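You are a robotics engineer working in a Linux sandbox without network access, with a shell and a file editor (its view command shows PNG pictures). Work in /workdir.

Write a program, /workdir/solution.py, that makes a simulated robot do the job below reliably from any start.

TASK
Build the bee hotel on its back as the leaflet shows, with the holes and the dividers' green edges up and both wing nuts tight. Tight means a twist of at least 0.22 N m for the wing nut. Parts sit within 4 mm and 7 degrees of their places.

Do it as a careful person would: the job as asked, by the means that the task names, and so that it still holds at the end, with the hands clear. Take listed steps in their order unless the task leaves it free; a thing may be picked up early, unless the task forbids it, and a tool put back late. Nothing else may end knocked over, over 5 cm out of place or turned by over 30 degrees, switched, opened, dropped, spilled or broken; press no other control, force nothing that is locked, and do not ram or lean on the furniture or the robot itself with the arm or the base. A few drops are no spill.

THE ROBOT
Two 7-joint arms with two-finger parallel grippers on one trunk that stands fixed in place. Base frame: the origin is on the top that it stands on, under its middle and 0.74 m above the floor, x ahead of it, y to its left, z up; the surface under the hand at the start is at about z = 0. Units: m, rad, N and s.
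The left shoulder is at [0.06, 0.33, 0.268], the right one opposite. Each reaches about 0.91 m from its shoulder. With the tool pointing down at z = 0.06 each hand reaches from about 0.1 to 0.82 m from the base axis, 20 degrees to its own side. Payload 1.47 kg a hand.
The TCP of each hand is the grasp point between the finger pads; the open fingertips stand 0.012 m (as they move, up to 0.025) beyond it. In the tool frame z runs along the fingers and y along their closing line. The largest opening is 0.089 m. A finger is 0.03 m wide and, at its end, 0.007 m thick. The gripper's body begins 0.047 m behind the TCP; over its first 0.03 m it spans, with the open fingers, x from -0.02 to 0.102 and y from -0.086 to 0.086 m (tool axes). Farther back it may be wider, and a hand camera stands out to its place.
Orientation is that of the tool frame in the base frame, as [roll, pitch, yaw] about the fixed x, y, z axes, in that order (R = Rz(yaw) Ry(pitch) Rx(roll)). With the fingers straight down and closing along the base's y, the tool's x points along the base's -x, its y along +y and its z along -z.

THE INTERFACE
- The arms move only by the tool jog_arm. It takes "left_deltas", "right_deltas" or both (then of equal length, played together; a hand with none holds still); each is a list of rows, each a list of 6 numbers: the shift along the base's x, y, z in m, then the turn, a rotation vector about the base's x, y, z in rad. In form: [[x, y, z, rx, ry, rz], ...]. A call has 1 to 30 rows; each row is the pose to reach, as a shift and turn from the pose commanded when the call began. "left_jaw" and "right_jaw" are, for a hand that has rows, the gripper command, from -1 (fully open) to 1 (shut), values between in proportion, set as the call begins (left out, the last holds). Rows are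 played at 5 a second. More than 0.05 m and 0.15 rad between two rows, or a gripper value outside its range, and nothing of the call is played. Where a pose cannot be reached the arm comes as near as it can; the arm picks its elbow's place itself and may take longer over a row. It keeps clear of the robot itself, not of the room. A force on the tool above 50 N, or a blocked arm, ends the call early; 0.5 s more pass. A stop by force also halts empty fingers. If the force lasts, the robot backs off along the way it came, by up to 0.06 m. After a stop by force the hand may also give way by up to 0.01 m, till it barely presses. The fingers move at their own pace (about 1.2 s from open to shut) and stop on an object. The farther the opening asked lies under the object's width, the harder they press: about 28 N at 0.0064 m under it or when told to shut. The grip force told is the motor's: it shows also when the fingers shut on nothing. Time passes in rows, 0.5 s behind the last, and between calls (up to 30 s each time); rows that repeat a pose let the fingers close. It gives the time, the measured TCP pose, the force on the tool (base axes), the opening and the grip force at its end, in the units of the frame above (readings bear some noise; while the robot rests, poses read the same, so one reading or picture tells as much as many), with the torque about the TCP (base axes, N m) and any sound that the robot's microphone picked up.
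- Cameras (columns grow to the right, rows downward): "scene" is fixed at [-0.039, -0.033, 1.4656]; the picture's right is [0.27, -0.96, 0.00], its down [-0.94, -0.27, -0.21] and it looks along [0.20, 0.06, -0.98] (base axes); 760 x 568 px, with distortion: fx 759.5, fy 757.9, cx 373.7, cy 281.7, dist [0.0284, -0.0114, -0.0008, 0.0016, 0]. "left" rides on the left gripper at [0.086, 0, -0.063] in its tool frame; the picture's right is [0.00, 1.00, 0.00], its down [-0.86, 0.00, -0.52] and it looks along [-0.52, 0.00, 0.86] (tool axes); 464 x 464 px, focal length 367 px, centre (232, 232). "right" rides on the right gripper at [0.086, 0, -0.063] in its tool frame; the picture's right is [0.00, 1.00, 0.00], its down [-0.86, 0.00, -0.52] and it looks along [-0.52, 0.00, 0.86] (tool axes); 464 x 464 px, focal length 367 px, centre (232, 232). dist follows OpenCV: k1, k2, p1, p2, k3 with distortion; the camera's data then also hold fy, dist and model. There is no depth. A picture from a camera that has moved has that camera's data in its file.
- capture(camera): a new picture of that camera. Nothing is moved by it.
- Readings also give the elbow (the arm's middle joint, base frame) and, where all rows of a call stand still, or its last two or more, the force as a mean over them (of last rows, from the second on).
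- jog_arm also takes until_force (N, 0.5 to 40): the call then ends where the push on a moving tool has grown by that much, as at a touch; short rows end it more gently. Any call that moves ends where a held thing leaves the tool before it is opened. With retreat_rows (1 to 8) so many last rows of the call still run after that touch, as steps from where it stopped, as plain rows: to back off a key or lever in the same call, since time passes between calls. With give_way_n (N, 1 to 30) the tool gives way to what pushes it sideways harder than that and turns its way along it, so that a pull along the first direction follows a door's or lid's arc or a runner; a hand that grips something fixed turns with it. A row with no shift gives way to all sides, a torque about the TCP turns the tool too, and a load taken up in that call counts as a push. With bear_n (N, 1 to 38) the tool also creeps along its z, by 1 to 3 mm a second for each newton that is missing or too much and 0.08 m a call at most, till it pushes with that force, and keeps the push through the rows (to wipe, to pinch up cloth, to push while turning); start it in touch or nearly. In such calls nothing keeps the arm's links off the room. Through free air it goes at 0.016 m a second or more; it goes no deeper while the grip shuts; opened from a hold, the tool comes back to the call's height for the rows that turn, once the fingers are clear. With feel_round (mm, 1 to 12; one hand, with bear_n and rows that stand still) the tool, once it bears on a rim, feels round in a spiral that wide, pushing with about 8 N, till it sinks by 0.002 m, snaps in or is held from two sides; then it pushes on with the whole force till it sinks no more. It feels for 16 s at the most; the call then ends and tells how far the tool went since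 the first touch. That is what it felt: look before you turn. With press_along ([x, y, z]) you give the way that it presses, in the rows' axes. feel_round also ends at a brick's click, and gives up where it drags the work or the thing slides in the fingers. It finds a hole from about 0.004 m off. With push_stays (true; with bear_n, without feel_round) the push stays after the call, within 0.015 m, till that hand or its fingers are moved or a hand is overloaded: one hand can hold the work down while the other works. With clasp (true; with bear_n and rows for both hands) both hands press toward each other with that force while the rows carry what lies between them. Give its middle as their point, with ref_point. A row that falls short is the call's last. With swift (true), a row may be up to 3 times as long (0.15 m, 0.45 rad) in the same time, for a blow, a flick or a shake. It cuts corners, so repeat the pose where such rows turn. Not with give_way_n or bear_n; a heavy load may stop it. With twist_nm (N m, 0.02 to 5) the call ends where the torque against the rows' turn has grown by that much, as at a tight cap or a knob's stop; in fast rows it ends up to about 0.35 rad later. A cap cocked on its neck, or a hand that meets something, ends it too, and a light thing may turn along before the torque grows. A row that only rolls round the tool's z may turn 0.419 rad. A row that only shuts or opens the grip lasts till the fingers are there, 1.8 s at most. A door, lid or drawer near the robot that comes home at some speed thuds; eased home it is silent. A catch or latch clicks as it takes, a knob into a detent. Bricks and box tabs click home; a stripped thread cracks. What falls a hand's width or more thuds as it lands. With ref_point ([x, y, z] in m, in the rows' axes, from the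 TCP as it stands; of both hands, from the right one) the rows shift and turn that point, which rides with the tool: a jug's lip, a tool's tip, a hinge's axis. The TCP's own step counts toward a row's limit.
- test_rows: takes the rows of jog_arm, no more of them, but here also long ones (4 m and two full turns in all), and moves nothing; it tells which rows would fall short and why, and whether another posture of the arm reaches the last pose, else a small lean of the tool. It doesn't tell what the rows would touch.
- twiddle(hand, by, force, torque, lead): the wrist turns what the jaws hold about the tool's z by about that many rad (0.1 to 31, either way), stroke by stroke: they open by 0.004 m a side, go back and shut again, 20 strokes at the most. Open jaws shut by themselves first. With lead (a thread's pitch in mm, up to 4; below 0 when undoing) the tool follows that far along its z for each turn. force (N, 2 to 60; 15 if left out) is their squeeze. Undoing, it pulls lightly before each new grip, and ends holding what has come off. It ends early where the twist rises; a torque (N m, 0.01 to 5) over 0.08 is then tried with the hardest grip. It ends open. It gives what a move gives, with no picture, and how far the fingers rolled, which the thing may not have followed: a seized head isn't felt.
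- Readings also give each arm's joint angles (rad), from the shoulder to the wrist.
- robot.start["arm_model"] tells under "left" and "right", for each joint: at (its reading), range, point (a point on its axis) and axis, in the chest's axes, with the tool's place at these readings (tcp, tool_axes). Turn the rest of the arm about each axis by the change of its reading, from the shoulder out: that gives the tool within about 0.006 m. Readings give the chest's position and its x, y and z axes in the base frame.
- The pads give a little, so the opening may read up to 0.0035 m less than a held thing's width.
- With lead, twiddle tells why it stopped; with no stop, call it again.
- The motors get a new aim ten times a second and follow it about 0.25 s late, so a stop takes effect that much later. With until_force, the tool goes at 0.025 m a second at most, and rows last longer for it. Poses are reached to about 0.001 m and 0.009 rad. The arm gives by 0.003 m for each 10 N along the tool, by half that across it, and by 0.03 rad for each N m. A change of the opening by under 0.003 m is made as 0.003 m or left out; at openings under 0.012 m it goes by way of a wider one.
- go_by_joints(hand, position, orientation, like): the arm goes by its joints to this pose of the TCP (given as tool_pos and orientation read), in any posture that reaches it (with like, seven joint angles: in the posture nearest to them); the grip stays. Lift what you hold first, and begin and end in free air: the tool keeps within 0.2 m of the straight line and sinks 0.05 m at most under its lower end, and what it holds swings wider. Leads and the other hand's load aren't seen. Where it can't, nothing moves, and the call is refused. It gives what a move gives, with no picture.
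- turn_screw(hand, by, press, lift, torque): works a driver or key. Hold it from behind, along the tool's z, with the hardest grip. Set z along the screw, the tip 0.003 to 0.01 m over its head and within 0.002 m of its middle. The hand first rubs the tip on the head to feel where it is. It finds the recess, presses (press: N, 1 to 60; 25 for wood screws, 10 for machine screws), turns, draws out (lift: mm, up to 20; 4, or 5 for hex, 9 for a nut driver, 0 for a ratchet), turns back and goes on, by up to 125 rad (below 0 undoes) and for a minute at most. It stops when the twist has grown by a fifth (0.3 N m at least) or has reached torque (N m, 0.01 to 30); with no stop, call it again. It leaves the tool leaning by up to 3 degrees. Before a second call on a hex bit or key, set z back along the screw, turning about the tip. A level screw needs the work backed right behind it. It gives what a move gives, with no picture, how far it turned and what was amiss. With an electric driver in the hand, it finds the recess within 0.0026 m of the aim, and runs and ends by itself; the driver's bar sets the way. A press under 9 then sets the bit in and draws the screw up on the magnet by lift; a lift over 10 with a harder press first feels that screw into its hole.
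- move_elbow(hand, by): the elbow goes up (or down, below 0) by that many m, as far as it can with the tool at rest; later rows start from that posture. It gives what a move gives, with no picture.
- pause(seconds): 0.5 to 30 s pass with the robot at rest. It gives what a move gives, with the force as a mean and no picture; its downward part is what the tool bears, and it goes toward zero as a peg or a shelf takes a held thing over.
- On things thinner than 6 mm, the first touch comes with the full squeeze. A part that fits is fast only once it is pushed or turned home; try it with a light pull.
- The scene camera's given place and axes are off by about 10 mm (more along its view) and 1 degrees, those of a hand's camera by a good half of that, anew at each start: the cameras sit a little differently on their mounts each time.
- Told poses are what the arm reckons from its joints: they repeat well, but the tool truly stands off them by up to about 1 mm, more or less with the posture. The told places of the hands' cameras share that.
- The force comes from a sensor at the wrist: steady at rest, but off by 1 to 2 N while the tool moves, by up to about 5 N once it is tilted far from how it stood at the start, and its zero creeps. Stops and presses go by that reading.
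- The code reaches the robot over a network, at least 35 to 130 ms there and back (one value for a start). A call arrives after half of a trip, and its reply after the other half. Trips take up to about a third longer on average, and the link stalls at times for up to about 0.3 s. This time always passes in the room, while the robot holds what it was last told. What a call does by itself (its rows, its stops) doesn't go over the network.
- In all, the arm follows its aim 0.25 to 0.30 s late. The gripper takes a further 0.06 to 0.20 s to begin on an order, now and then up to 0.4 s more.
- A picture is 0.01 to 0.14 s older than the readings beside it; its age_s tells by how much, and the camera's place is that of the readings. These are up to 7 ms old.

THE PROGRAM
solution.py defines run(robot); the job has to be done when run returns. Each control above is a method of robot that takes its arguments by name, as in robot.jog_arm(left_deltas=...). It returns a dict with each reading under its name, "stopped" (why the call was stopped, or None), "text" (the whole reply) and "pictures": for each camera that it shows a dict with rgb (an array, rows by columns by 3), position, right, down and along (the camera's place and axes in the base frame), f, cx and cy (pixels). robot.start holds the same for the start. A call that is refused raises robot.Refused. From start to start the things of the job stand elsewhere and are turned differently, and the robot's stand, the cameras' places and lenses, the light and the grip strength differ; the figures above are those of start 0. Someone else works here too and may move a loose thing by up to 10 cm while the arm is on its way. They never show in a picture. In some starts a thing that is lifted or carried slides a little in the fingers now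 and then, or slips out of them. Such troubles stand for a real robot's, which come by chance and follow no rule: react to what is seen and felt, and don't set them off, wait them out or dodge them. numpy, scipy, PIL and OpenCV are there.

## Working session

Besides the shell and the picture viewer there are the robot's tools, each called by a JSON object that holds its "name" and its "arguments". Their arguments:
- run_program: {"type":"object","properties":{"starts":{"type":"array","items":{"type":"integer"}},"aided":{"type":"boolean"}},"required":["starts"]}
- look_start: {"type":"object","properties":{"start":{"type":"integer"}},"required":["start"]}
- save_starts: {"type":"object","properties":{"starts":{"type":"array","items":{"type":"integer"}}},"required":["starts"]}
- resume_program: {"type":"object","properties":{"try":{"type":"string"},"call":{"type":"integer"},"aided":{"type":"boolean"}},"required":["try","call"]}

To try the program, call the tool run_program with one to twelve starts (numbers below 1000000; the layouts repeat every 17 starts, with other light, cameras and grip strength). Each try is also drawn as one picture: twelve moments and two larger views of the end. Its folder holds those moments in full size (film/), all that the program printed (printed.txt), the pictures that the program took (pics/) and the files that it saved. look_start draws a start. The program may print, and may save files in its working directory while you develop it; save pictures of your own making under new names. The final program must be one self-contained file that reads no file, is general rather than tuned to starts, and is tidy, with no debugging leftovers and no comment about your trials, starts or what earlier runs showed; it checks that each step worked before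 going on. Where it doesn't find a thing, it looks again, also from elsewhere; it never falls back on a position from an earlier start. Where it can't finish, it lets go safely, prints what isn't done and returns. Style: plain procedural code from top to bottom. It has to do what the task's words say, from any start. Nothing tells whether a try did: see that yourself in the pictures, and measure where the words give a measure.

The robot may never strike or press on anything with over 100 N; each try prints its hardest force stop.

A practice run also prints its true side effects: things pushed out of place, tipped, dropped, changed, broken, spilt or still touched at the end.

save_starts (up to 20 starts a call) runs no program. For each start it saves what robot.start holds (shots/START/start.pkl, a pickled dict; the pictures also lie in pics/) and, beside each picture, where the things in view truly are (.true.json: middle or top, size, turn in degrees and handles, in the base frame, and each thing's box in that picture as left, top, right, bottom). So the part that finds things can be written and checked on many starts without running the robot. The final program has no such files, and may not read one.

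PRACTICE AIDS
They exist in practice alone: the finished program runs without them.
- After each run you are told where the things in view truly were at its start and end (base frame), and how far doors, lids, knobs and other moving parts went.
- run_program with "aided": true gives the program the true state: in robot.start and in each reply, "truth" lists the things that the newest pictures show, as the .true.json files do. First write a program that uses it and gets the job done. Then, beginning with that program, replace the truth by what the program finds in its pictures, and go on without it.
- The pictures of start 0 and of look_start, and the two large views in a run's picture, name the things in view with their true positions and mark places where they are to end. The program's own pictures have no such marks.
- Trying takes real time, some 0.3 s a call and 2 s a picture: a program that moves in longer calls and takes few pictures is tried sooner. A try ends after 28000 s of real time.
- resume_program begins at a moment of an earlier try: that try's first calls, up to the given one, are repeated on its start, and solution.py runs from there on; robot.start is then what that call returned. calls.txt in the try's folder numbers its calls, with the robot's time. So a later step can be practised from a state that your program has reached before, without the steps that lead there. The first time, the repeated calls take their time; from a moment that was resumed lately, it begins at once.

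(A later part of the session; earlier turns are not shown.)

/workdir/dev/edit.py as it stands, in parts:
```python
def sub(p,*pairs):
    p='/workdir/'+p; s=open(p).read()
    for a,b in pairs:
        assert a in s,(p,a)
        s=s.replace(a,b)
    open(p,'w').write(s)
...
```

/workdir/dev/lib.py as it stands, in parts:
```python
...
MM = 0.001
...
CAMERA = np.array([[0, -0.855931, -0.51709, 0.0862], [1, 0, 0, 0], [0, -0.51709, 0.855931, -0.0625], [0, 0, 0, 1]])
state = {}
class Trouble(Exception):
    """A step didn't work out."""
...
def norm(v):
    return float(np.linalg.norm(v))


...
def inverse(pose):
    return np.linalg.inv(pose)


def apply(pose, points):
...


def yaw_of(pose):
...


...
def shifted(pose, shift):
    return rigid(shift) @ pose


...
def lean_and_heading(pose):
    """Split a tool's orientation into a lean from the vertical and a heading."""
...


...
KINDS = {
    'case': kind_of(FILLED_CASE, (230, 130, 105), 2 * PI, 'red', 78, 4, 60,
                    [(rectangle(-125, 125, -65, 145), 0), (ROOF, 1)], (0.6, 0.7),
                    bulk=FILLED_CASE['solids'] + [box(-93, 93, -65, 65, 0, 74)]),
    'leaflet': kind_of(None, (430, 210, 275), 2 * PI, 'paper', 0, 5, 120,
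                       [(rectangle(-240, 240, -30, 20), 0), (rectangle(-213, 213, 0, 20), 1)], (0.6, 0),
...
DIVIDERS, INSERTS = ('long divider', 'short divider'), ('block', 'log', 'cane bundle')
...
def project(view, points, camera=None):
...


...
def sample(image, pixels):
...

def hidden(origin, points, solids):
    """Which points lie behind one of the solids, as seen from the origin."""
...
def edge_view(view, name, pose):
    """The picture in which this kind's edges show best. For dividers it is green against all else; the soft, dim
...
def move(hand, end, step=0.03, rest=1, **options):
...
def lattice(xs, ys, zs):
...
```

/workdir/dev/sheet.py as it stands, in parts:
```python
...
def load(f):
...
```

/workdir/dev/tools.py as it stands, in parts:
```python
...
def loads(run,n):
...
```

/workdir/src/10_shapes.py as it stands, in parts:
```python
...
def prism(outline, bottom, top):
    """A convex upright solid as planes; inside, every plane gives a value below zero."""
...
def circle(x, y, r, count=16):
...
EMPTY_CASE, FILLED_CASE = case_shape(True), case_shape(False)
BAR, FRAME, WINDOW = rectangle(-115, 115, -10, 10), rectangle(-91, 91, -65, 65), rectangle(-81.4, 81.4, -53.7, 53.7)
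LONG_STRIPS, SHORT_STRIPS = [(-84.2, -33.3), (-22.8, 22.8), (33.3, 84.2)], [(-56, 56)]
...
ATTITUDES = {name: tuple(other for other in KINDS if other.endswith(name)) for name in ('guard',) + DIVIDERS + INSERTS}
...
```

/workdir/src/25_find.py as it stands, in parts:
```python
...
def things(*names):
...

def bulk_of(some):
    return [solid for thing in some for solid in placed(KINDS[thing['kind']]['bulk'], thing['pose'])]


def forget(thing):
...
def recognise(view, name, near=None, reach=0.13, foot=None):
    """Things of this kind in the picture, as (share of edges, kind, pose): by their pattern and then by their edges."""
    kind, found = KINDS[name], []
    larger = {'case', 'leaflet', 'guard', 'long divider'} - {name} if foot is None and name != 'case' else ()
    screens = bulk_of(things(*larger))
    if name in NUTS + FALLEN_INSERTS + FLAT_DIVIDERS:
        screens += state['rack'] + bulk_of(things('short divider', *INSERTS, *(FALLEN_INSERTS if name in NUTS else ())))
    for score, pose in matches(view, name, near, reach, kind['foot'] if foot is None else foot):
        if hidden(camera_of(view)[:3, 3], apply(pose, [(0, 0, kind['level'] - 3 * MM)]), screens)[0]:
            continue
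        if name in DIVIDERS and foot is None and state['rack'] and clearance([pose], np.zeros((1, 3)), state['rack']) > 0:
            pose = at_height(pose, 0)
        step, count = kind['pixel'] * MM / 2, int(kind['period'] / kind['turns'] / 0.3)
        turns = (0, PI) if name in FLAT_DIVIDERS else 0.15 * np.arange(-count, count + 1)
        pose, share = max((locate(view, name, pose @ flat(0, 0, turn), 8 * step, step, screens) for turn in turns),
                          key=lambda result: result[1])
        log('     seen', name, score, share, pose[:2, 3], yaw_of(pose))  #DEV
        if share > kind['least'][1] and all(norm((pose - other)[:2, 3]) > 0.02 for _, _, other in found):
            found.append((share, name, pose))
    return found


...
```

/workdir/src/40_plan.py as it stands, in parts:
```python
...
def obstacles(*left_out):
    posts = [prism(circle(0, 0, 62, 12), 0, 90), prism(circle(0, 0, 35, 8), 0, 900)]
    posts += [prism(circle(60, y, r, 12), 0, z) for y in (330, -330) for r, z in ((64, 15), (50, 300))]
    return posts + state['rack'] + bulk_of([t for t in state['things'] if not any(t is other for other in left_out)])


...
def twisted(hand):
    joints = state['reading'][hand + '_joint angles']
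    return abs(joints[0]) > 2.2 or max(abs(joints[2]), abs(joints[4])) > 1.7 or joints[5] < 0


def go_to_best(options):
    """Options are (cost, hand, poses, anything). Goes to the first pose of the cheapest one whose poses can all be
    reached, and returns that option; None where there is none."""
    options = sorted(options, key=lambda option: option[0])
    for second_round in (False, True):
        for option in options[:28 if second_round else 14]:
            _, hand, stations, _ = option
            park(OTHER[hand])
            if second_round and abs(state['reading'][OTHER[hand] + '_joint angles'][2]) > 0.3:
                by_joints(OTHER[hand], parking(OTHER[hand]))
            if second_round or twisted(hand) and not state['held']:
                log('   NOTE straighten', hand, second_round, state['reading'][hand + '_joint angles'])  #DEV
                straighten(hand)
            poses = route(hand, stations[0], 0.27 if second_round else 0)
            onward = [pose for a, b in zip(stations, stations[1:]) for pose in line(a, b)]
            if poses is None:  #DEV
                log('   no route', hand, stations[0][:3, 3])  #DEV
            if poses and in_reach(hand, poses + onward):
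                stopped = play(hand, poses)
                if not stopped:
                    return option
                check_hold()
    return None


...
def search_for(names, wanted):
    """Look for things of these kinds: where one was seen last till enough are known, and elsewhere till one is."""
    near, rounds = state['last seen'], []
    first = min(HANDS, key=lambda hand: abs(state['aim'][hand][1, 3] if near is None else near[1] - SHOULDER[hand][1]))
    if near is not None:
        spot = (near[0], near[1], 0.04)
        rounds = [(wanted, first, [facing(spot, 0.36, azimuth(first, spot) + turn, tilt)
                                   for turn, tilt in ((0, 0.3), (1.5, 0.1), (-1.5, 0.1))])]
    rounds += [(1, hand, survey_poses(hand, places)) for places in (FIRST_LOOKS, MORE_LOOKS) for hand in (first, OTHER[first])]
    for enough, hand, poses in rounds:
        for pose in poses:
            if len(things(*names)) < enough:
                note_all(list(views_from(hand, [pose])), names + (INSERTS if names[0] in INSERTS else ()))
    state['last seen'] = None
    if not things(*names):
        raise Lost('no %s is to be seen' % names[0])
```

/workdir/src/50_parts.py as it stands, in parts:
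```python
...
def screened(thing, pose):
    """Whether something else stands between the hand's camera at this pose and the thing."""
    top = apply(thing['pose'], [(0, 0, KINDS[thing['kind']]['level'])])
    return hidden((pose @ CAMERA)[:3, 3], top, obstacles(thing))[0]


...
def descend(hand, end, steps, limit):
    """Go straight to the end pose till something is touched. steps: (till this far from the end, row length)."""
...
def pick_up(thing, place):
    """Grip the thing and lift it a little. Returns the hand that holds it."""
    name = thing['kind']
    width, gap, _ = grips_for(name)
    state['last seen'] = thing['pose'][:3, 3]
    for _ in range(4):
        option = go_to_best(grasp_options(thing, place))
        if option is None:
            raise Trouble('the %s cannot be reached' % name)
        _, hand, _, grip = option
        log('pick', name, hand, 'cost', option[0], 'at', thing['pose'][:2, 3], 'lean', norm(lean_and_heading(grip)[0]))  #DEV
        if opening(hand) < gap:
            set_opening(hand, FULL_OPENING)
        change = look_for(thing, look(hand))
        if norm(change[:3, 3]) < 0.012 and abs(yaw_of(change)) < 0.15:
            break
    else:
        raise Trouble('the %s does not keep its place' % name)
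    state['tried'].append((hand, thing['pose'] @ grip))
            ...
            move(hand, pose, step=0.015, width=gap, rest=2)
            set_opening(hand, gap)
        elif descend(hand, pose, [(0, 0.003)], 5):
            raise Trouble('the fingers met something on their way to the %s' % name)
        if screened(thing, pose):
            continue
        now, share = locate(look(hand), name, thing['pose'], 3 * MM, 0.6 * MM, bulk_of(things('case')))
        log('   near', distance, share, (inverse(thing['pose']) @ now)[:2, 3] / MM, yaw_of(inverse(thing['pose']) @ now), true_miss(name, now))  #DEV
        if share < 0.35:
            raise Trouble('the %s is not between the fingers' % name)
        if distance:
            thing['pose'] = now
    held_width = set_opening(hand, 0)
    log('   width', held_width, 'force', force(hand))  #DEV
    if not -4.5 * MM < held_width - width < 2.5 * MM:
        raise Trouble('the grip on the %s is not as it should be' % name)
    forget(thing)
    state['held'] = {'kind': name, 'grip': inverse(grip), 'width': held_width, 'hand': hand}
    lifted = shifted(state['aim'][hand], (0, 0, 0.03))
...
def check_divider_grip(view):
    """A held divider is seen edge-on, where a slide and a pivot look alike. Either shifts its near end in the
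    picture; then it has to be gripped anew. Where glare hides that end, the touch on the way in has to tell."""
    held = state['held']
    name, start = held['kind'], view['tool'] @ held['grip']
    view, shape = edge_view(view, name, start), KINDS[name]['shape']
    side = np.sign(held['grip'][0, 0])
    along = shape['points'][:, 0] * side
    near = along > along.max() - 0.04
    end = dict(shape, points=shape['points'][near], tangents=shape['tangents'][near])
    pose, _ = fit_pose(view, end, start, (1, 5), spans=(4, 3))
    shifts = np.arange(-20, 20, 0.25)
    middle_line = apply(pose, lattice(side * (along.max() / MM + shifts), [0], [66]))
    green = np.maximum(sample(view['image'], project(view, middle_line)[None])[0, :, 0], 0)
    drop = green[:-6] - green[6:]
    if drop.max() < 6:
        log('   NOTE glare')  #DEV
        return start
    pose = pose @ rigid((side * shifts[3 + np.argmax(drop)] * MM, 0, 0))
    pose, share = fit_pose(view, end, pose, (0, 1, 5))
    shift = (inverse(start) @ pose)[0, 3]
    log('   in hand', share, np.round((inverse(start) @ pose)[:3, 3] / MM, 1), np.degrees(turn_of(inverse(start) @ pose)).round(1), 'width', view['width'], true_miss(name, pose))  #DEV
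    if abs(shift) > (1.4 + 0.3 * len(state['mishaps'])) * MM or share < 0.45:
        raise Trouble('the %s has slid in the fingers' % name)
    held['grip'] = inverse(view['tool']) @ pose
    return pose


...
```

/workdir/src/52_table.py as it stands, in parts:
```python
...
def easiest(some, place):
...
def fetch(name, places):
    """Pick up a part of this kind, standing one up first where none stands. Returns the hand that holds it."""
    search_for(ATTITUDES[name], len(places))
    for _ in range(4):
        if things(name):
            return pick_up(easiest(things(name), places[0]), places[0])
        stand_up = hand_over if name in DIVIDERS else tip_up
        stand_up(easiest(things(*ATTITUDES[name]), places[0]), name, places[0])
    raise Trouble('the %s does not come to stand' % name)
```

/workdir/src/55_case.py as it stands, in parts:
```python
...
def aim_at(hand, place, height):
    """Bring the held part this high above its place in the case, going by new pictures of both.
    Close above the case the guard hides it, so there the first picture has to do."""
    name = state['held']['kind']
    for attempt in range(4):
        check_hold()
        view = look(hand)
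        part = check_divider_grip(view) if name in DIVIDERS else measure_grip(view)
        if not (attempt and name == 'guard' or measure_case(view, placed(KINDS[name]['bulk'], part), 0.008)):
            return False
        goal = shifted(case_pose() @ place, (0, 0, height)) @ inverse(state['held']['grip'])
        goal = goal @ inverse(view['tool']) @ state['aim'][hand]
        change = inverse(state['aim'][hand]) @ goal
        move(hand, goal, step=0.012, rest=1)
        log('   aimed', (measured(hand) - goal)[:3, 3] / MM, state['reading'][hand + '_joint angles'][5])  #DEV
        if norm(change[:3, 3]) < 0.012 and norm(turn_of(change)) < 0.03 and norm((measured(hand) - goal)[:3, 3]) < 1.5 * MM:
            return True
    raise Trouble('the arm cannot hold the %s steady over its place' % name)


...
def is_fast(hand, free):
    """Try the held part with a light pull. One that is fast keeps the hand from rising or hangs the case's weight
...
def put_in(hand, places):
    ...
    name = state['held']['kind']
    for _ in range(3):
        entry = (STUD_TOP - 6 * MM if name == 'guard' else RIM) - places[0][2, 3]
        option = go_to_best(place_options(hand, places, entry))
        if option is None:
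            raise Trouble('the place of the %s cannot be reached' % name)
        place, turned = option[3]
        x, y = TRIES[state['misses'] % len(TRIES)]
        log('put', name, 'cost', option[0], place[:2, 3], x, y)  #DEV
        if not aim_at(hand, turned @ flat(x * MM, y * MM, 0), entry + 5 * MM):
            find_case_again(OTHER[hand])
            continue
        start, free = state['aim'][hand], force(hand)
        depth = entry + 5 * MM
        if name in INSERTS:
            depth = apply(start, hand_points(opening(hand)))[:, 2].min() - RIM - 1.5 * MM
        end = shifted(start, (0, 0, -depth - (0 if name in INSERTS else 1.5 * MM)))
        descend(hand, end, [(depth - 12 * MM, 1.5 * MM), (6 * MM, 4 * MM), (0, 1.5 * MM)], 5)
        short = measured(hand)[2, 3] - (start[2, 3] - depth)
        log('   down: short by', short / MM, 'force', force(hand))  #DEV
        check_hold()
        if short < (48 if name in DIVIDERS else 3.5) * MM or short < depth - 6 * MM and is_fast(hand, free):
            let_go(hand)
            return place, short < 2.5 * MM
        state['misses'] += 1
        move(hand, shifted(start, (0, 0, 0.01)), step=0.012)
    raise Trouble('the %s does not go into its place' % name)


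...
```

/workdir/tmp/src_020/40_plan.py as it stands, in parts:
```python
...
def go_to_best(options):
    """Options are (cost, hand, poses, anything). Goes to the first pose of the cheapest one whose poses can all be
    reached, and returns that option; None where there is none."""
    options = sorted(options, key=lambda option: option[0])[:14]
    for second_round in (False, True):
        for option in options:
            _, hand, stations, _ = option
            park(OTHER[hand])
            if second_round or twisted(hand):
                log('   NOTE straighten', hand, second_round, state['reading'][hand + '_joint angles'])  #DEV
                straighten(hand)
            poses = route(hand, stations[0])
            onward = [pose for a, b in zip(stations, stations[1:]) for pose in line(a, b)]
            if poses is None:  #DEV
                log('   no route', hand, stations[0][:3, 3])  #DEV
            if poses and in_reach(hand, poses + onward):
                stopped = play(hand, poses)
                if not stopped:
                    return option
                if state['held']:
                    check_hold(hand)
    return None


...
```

```bash
cd /workdir; awk '$1>=337 && $1<=347' runs/041_start56/log.txt | cut -c1-150; cd dev; cat > t15.py <<'EOF'
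from tools import *
state.update(pickle.load(open('../runs/041_start56/state491.pk','rb'))); state['offline']=True
for t in state['things']: print(t['kind'],t['pose'][:3,3].round(3),round(yaw_of(t['pose']),2))
EOF
python3 t15.py; python3 tools.py 041_start56 3 0.9 341 344 347 364
```

```text
337 482s    stop: stopped in row 16 (right hand): the held thing left the tool; the commanded pose is now the measured one
337 482s TROUBLE the nut on both wings has slipped out of the fingers
337 482s checkpoint 10
343 494s pick lying nut right cost 2.6184 at [ 0.406 -0.3  ] lean 0.0
345 496s      seen lying nut 0.7837 1.0 [ 0.4053 -0.3   ] -1.3864
345 496s      seen nut on both wings 0.7526 0.6007 [ 0.4076 -0.2995] -1.3822
345 496s      seen nut on its left wing 0.77 0.4365 [ 0.405  -0.2995] -1.2138
345 496s      seen nut on its right wing 0.77 0.4592 [ 0.4074 -0.2982] -1.3885
case [0.272 0.156 0.   ] -2.98
leaflet [0.573 0.114 0.   ] -1.57
nut on both wings [ 0.102 -0.37   0.   ] -2.28Traceback (most recent call last):
  File "/workdir/dev/tools.py", line 74, in <module>
    show(sys.argv[1],sys.argv[4:],int(sys.argv[2]),float(sys.argv[3]))
    ~~~~^^^^^^^^^^^^^^^^^^^^^^^^^^^^^^^^^^^^^^^^^^^^^^^^^^^^^^^^^^^^^^
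  File "/workdir/dev/tools.py", line 68, in show
    v=loads(run,n); items=[(KINDS[t['kind']]['shape'],t['pose']) for t in state['things'] if KINDS[t['kind']]['shape']]
  File "/workdir/dev/tools.py", line 62, in loads
    f=glob.glob(f'/workdir/runs/{run}*/v{int(n):03d}_*.pkl')[0]; d=pickle.load(open(f,'rb'))
      ~~~~~~~~~~~~~~~~~~~~~~~~~~~~~~~~~~~~~~~~~~~~~~~~~~~~~~^^^
IndexError: list index out of range
```

```bash
cd /workdir; awk '($1>=333 && $1<=352) || ($1>=590 && $1<=606)' runs/041_start58/log.txt | cut -c1-170; cd dev; python3 tools.py 041_start58 3 0.9 76 169 206 338 340 346
```

```text
334 523s pick log right cost 1.0 at [ 0.1689 -0.2702] lean 0.5
335 523s    NOTE not recognised, share there 0.7321
338 526s    near 0.032 0.875 [0.317  0.5204] 0.0005 TRUE [-0.1  0.2  0.5] yaw -0.7 tilt 0
340 530s    near 0 0.4468 [11.1816  6.7884] -0.0469 TRUE [-11.4  -6.3   0.5] yaw 2.0 tilt 0
342 532s    width 0.0467 force [ 0.2 -0.4 -0.1]
345 538s put log cost 0.0193 [-0.056 -0.028] 0 0
346 538s    in hand 0.5856 [1.5 0.5 4.7] [-0.   0.  -2.2] width 0.0464 TRUE [-0.   1.6 -0.4] yaw -4.8 tilt 1
346 538s    case 0.8515 [0.0148 0.1449] 0.0782 TRUE [ 0.3 -0.2  0.5] yaw 0.0 tilt 0
347 539s    aimed [-0.0234 -0.2093  0.0838] 1.415
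348 539s    in hand 0.702 [-0.4 -0.6  0.3] [0.  0.9 2. ] width 0.0464 TRUE [-0.5  1.3  0.2] yaw -3.3 tilt 1
348 539s    case 0.824 [-0.2992 -0.4693] -0.2399 TRUE [-0.2 -0.3  0.5] yaw 0.3 tilt 0
349 541s    aimed [-0.7415 -0.1072 -0.0174] 1.435
350 541s    in hand 0.6748 [-0.   0.1  0.1] [-0.   0.  -0.6] width 0.0464 TRUE [-0.   1.6 -0.4] yaw -4.1 tilt 2
350 541s    case 0.8104 [0.0276 0.2044] 0.0045 TRUE [ 0.  -0.2  0.5] yaw 0.3 tilt 0
351 542s    aimed [ 0.3896 -0.1133 -0.4536] 1.435
352 547s    down: short by 0.2601 force [ 0.2 -0.3 -0.8]
594 911s       proof [0.15, 0.13, 0.12, 0.22, 0.25, 0.18, 0.3, 0.34, 0.36, 0.26, 0.28, 0.31, 0.36, 0.36]
596 913s tight at 95.7564 TRUE [ 0.  -0.2 -0.3] yaw 0.6 tilt 0
597 914s    fell short [ 0.     -0.0001  0.0436] [-0.0009  0.0009 -0.003 ] [1.817, 0.237, -0.595, 2.03, 0.168, 0.916, -1.218]
598 914s    case 0.7607 [0.4691 0.1923] 0.517 TRUE [-0.5  0.4  0.5] yaw -0.3 tilt 0
598 914s checkpoint 11
600 919s pick lying nut right cost 0.4876 at [ 0.28   -0.2764] lean 0.15
601 919s      seen lying nut 0.6269 0.1152 [ 0.2393 -0.1722] -0.7099
601 919s      seen nut on its left wing 0.622 0.0973 [ 0.2418 -0.17  ] -0.7083
601 919s      seen nut on its right wing 0.622 0.1187 [ 0.2357 -0.177 ] -0.6147
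601 919s    NOTE not recognised, share there 1.0
604 922s    near 0.032 1.0 [-0.08   -0.1535] -0.0028 TRUE [-0.4 -0.6  0. ] yaw -0.2 tilt 90
606 925s    near 0 1.0 [-0.1046  0.1753] -0.0011 TRUE [-0.4 -0.4  0. ] yaw -0.2 tilt 90
```

View /workdir/tmp/a.png

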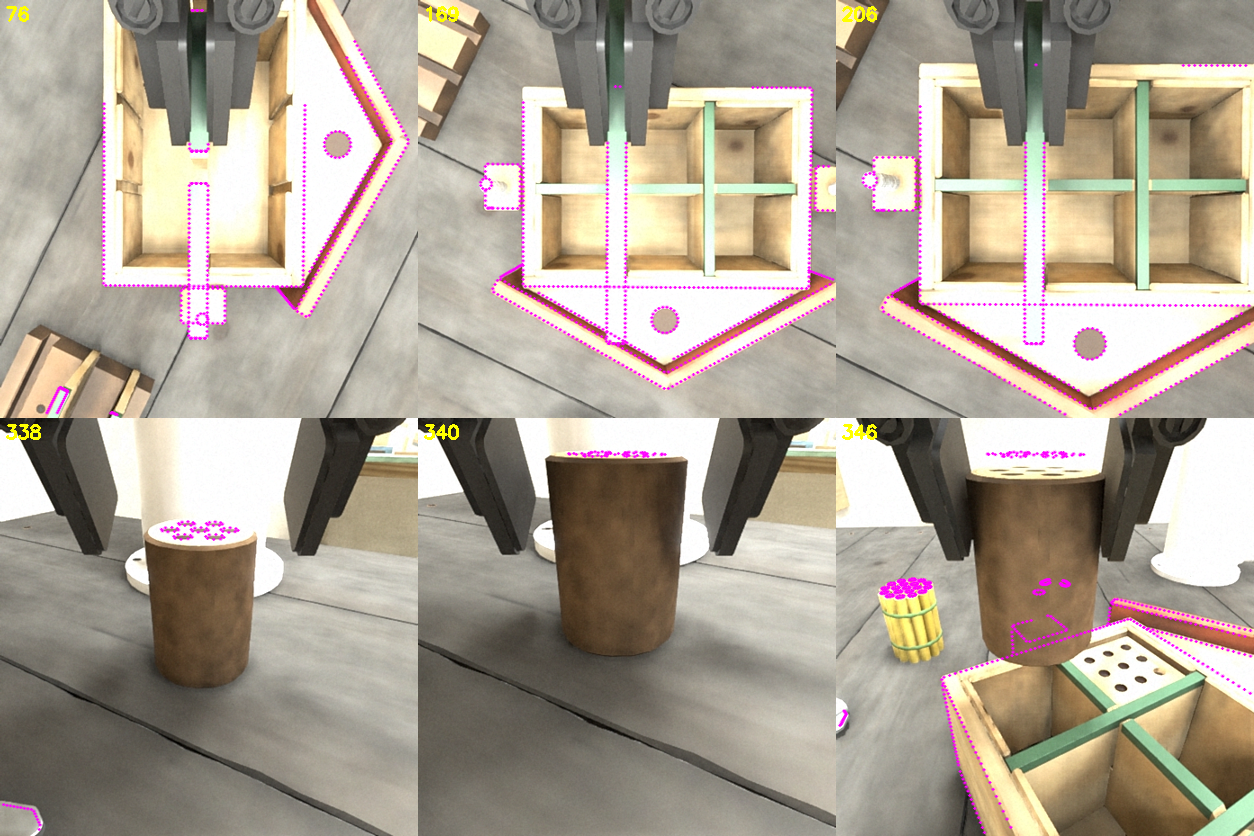

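```bash
cd /workdir/dev; cat > t16.py <<'EOF'
from tools import *
import re
rows=[]
for r in sorted(glob.glob('../runs/041_*')+glob.glob('../runs/037_*')+glob.glob('../runs/033_*')):
    for f in sorted(glob.glob(r+'/v*.pkl')):
        if int(f.split('/v')[-1][:3])>300: break
        d=pickle.load(open(f,'rb'))
        if not (d['held'] and d['held']['kind'] in DIVIDERS): continue
        v=loads(r.split('/')[-1],f.split('/v')[-1][:3]); held=state['held']; name=held['kind']; start=v['tool']@held['grip']
        side=np.sign(held['grip'][0,0]); L=(KINDS[name]['shape']['points'][:,0]*side).max()/MM
        line_=apply(start,lattice(side*(L+np.arange(-25,-8)),[0],[66]))
        raw=sample(v['image'],project(v,line_)[None])[0]
        g=sample(edge_view(v,name,start)['image'],project(v,line_)[None])[0,:,0]
        t=min([t for t in v['truth'] if t['name']==name],key=lambda t:norm(t['centre']-apply(start,(0,0,0.033))))
        e=apply(inverse(start),t['centre'])-(0,0,0.033)
        try: check_divider_grip(v); res='ok'
        except Trouble: res='SLID'
        rows.append((np.median(g),np.median(raw[:,1]),r[8:],f.split('/')[-1],res,(e/MM).round(1),t['tilt']))
rows.sort(key=lambda x:x[0])
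for x in rows:
    bad=norm(x[5])>3 or x[6]>2
    if x[0]<14 or bad!=(x[4]=='SLID'): print('%.1f %.0f'%x[:2],*x[2:],'BAD' if bad else '')
print(len(rows),np.percentile([x[0] for x in rows],[5,10,25,50,75]))
EOF
python3 t16.py
```

```text
0.1 255 037_start51 v101_right.pkl ok [0.4 0.7 1.4] 0 
0.2 255 041_start51 v078_right.pkl ok [ 0.6 -0.1  0.1] 0 
0.2 255 041_start51 v128_right.pkl ok [0.7 0.6 1.2] 0 
0.2 255 037_start51 v078_right.pkl ok [-0.3  0.2  0. ] 0 
0.3 255 041_start51 v103_right.pkl ok [0.  0.7 0.5] 0 
0.4 255 041_start58 v169_right.pkl ok [-1.1  0.1 -0.1] 0 
0.5 254 041_start58 v171_right.pkl ok [-0.7 -0.1  0.2] 1 
0.5 254 041_start58 v204_right.pkl ok [-0.   0.2  0.4] 0 
0.7 254 041_start58 v231_right.pkl ok [-1.7 -0.1 -3.6] 4 BAD
0.7 254 041_start58 v076_right.pkl SLID [0.3 0.7 0.1] 0 
0.7 254 041_start58 v102_right.pkl ok [ 0.3 -0.6  0. ] 1 
1.0 254 041_start58 v177_right.pkl ok [-2.1  0.3 -4.2] 5 BAD
2.5 254 041_start58 v258_right.pkl ok [0.2 0.1 0.4] 0 
5.7 255 041_start51 v130_right.pkl ok [-0.1  0.6  1.3] 0 
5.8 254 041_start58 v206_right.pkl SLID [ 0.3 -0.4  0.1] 0 
6.2 255 041_start51 v105_right.pkl SLID [-0.6  0.2  0.7] 0 
7.1 254 041_start58 v149_right.pkl ok [-0.5 -0.7  1.1] 0 
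7.4 255 041_start51 v080_right.pkl SLID [ 0.   0.1 -0.3] 0 
10.7 254 041_start58 v100_right.pkl ok [-1.3 -0.2  0. ] 0 
11.6 254 041_start58 v233_right.pkl SLID [-2.3 -0.5 -4.5] 4 BAD
13.6 254 041_start58 v260_right.pkl ok [-0.3 -0.7  0.4] 0 
27.1 255 037_start51 v294_right.pkl SLID [ 0.3 -0.1  0.7] 0 
30.9 254 037_start51 v271_right.pkl ok [ 0.6  0.3 -2. ] 3 BAD
31.1 131 033_start45 v097_left.pkl ok [-0.4 -0.7 -3.1] 1 BAD
31.9 133 033_start45 v109_left.pkl ok [-2.1  0.  -3.7] 1 BAD
32.5 136 033_start45 v111_left.pkl ok [-2.2 -0.  -3.1] 1 BAD
32.7 136 033_start45 v099_left.pkl ok [-1.9 -0.8 -3.5] 1 BAD
32.8 137 033_start45 v123_left.pkl ok [-1.4 -0.  -3.6] 1 BAD
34.5 146 033_start45 v121_left.pkl ok [-2.2  0.1 -3.5] 1 BAD
254 [ 4.58778411 22.85873528 39.83811855 44.14315224 47.55179787]
```

```bash
cd /workdir/dev; cat > e.py <<'EOF'
from edit import *
sub('src/50_parts.py',
("    if drop.max() < 6:\n","    if drop.max() < 6 or np.median(green[shifts < -8]) < 15:\n"),
('''    """Whether something else stands between the hand's camera at this pose and the thing."""
    top = apply(thing['pose'], [(0, 0, KINDS[thing['kind']]['level'])])
    return hidden((pose @ CAMERA)[:3, 3], top, obstacles(thing))[0]
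''','''    """Whether the hand's camera at this pose has the thing's top edge-on or behind something else."""
    top, camera = apply(thing['pose'], [(0, 0, KINDS[thing['kind']]['level'])]), (pose @ CAMERA)[:3, 3]
    return camera[2] < top[0, 2] + 0.015 or hidden(camera, top, obstacles(thing))[0]
'''),
("""        if option is None:
            raise Trouble('the %s cannot be reached' % name)
""","""        if option is None:
            thing['out of reach'] = True
            raise Trouble('the %s cannot be reached' % name)
"""),
("""        if share < 0.35:
            raise Trouble('the %s is not between""","""        if share < 0.35:
            forget(thing)
            raise Trouble('the %s is not between"""),
("""'lean', norm(lean_and_heading(grip)[0]))  #DEV""","""'lean', norm(lean_and_heading(grip)[0]), state['reading'][hand + '_joint angles'])  #DEV"""))
sub('src/25_find.py',
("""def bulk_of(some):""","""def at_hand(*names):
    return [thing for thing in things(*names) if 'out of reach' not in thing]


def bulk_of(some):"""),
("screens = bulk_of(things(*larger))","screens = POSTS + bulk_of(things(*larger))"))
sub('src/10_shapes.py',
("BAR, FRAME, WINDOW =","""POSTS = [prism(circle(x, y, r, 12), 0, z) for x, y, r, z in
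         ((0, 0, 62, 90), (0, 0, 35, 900), (60, 330, 64, 15), (60, 330, 50, 300), (60, -330, 64, 15), (60, -330, 50, 300))]
BAR, FRAME, WINDOW ="""))
sub('src/40_plan.py',
("""    posts = [prism(circle(0, 0, 62, 12), 0, 90), prism(circle(0, 0, 35, 8), 0, 900)]
    posts += [prism(circle(60, y, r, 12), 0, z) for y in (330, -330) for r, z in ((64, 15), (50, 300))]
    return posts +""","    return POSTS +"),
("""    joints = state['reading'][hand + '_joint angles']
    return abs(joints[0]) > 2.2 or max(abs(joints[2]), abs(joints[4])) > 1.7 or joints[5] < 0
""","""    \"\"\"Whether the arm has worked itself into a bad posture; with a load it has to be very bad.\"\"\"
    joints = state['reading'][hand + '_joint angles']
    if state['held'] or joints[1] < -1.3:
        return joints[1] < -1.3
    return abs(joints[0]) > 2.2 or max(abs(joints[2]), abs(joints[4])) > 1.7 or joints[5] < 0
"""),
("if second_round or twisted(hand) and not state['held']:","if second_round or twisted(hand):"),
("            if len(things(*names)) < enough:","            if len(at_hand(*names)) < enough:"))
sub('src/52_table.py',
("""        if things(name):
            return pick_up(easiest(things(name), places[0]), places[0])
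        stand_up = hand_over if name in DIVIDERS else tip_up
        stand_up(easiest(things(*ATTITUDES[name]), places[0]), name, places[0])
""","""        thing = easiest(at_hand(name) or at_hand(*ATTITUDES[name]) or things(*ATTITUDES[name]), places[0])
        if thing['kind'] == name:
            return pick_up(thing, places[0])
        stand_up = hand_over if name in DIVIDERS else tip_up
        stand_up(thing, name, places[0])
"""))
sub('src/55_case.py',
("""        move(hand, goal, step=0.012, rest=1)
""","""        if move(hand, goal, step=0.005, until_force=6):
            move(hand, shifted(state['aim'][hand], (0, 0, 0.02)))
            break
"""),
("raise Trouble('the arm cannot hold the %s steady over its place' % name)","raise Trouble('the %s cannot be brought over its place' % name)"),
("""        descend(hand, end, [(depth - 12 * MM, 1.5 * MM), (6 * MM, 4 * MM), (0, 1.5 * MM)], 5)
""","""        stopped = descend(hand, end, [(depth - 12 * MM, 1.5 * MM), (6 * MM, 4 * MM), (0, 1.5 * MM)], 5)
"""),
("""        if short < (48 if name in DIVIDERS else 3.5) * MM or short < depth - 6 * MM and is_fast(hand, free):""",
"""        entered = short < depth - 6 * MM and stopped != 'fell short'
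        if short < (48 if name in DIVIDERS else 3.5) * MM or entered and is_fast(hand, free):"""),
("place[:2, 3], x, y)  #DEV","place[:2, 3], x, y, state['reading'][hand + '_joint angles'])  #DEV"))
EOF
python3 e.py; cd ..; python3 dev/build.py --lib; python3 dev/build.py; cd dev; python3 t16.py | grep "SLID\|BAD"
```

```text
0.7 254 041_start58 v231_right.pkl ok [-1.7 -0.1 -3.6] 4 BAD
1.0 254 041_start58 v177_right.pkl ok [-2.1  0.3 -4.2] 5 BAD
11.6 254 041_start58 v233_right.pkl ok [-2.3 -0.5 -4.5] 4 BAD
27.1 255 037_start51 v294_right.pkl SLID [ 0.3 -0.1  0.7] 0 
30.9 254 037_start51 v271_right.pkl ok [ 0.6  0.3 -2. ] 3 BAD
31.1 131 033_start45 v097_left.pkl ok [-0.4 -0.7 -3.1] 1 BAD
31.9 133 033_start45 v109_left.pkl ok [-2.1  0.  -3.7] 1 BAD
32.5 136 033_start45 v111_left.pkl ok [-2.2 -0.  -3.1] 1 BAD
32.7 136 033_start45 v099_left.pkl ok [-1.9 -0.8 -3.5] 1 BAD
32.8 137 033_start45 v123_left.pkl ok [-1.4 -0.  -3.6] 1 BAD
34.5 146 033_start45 v121_left.pkl ok [-2.2  0.1 -3.5] 1 BAD
46.5 182 041_start51 v188_left.pkl ok [ -7.3  -0.5 -22.5] 16 BAD
```

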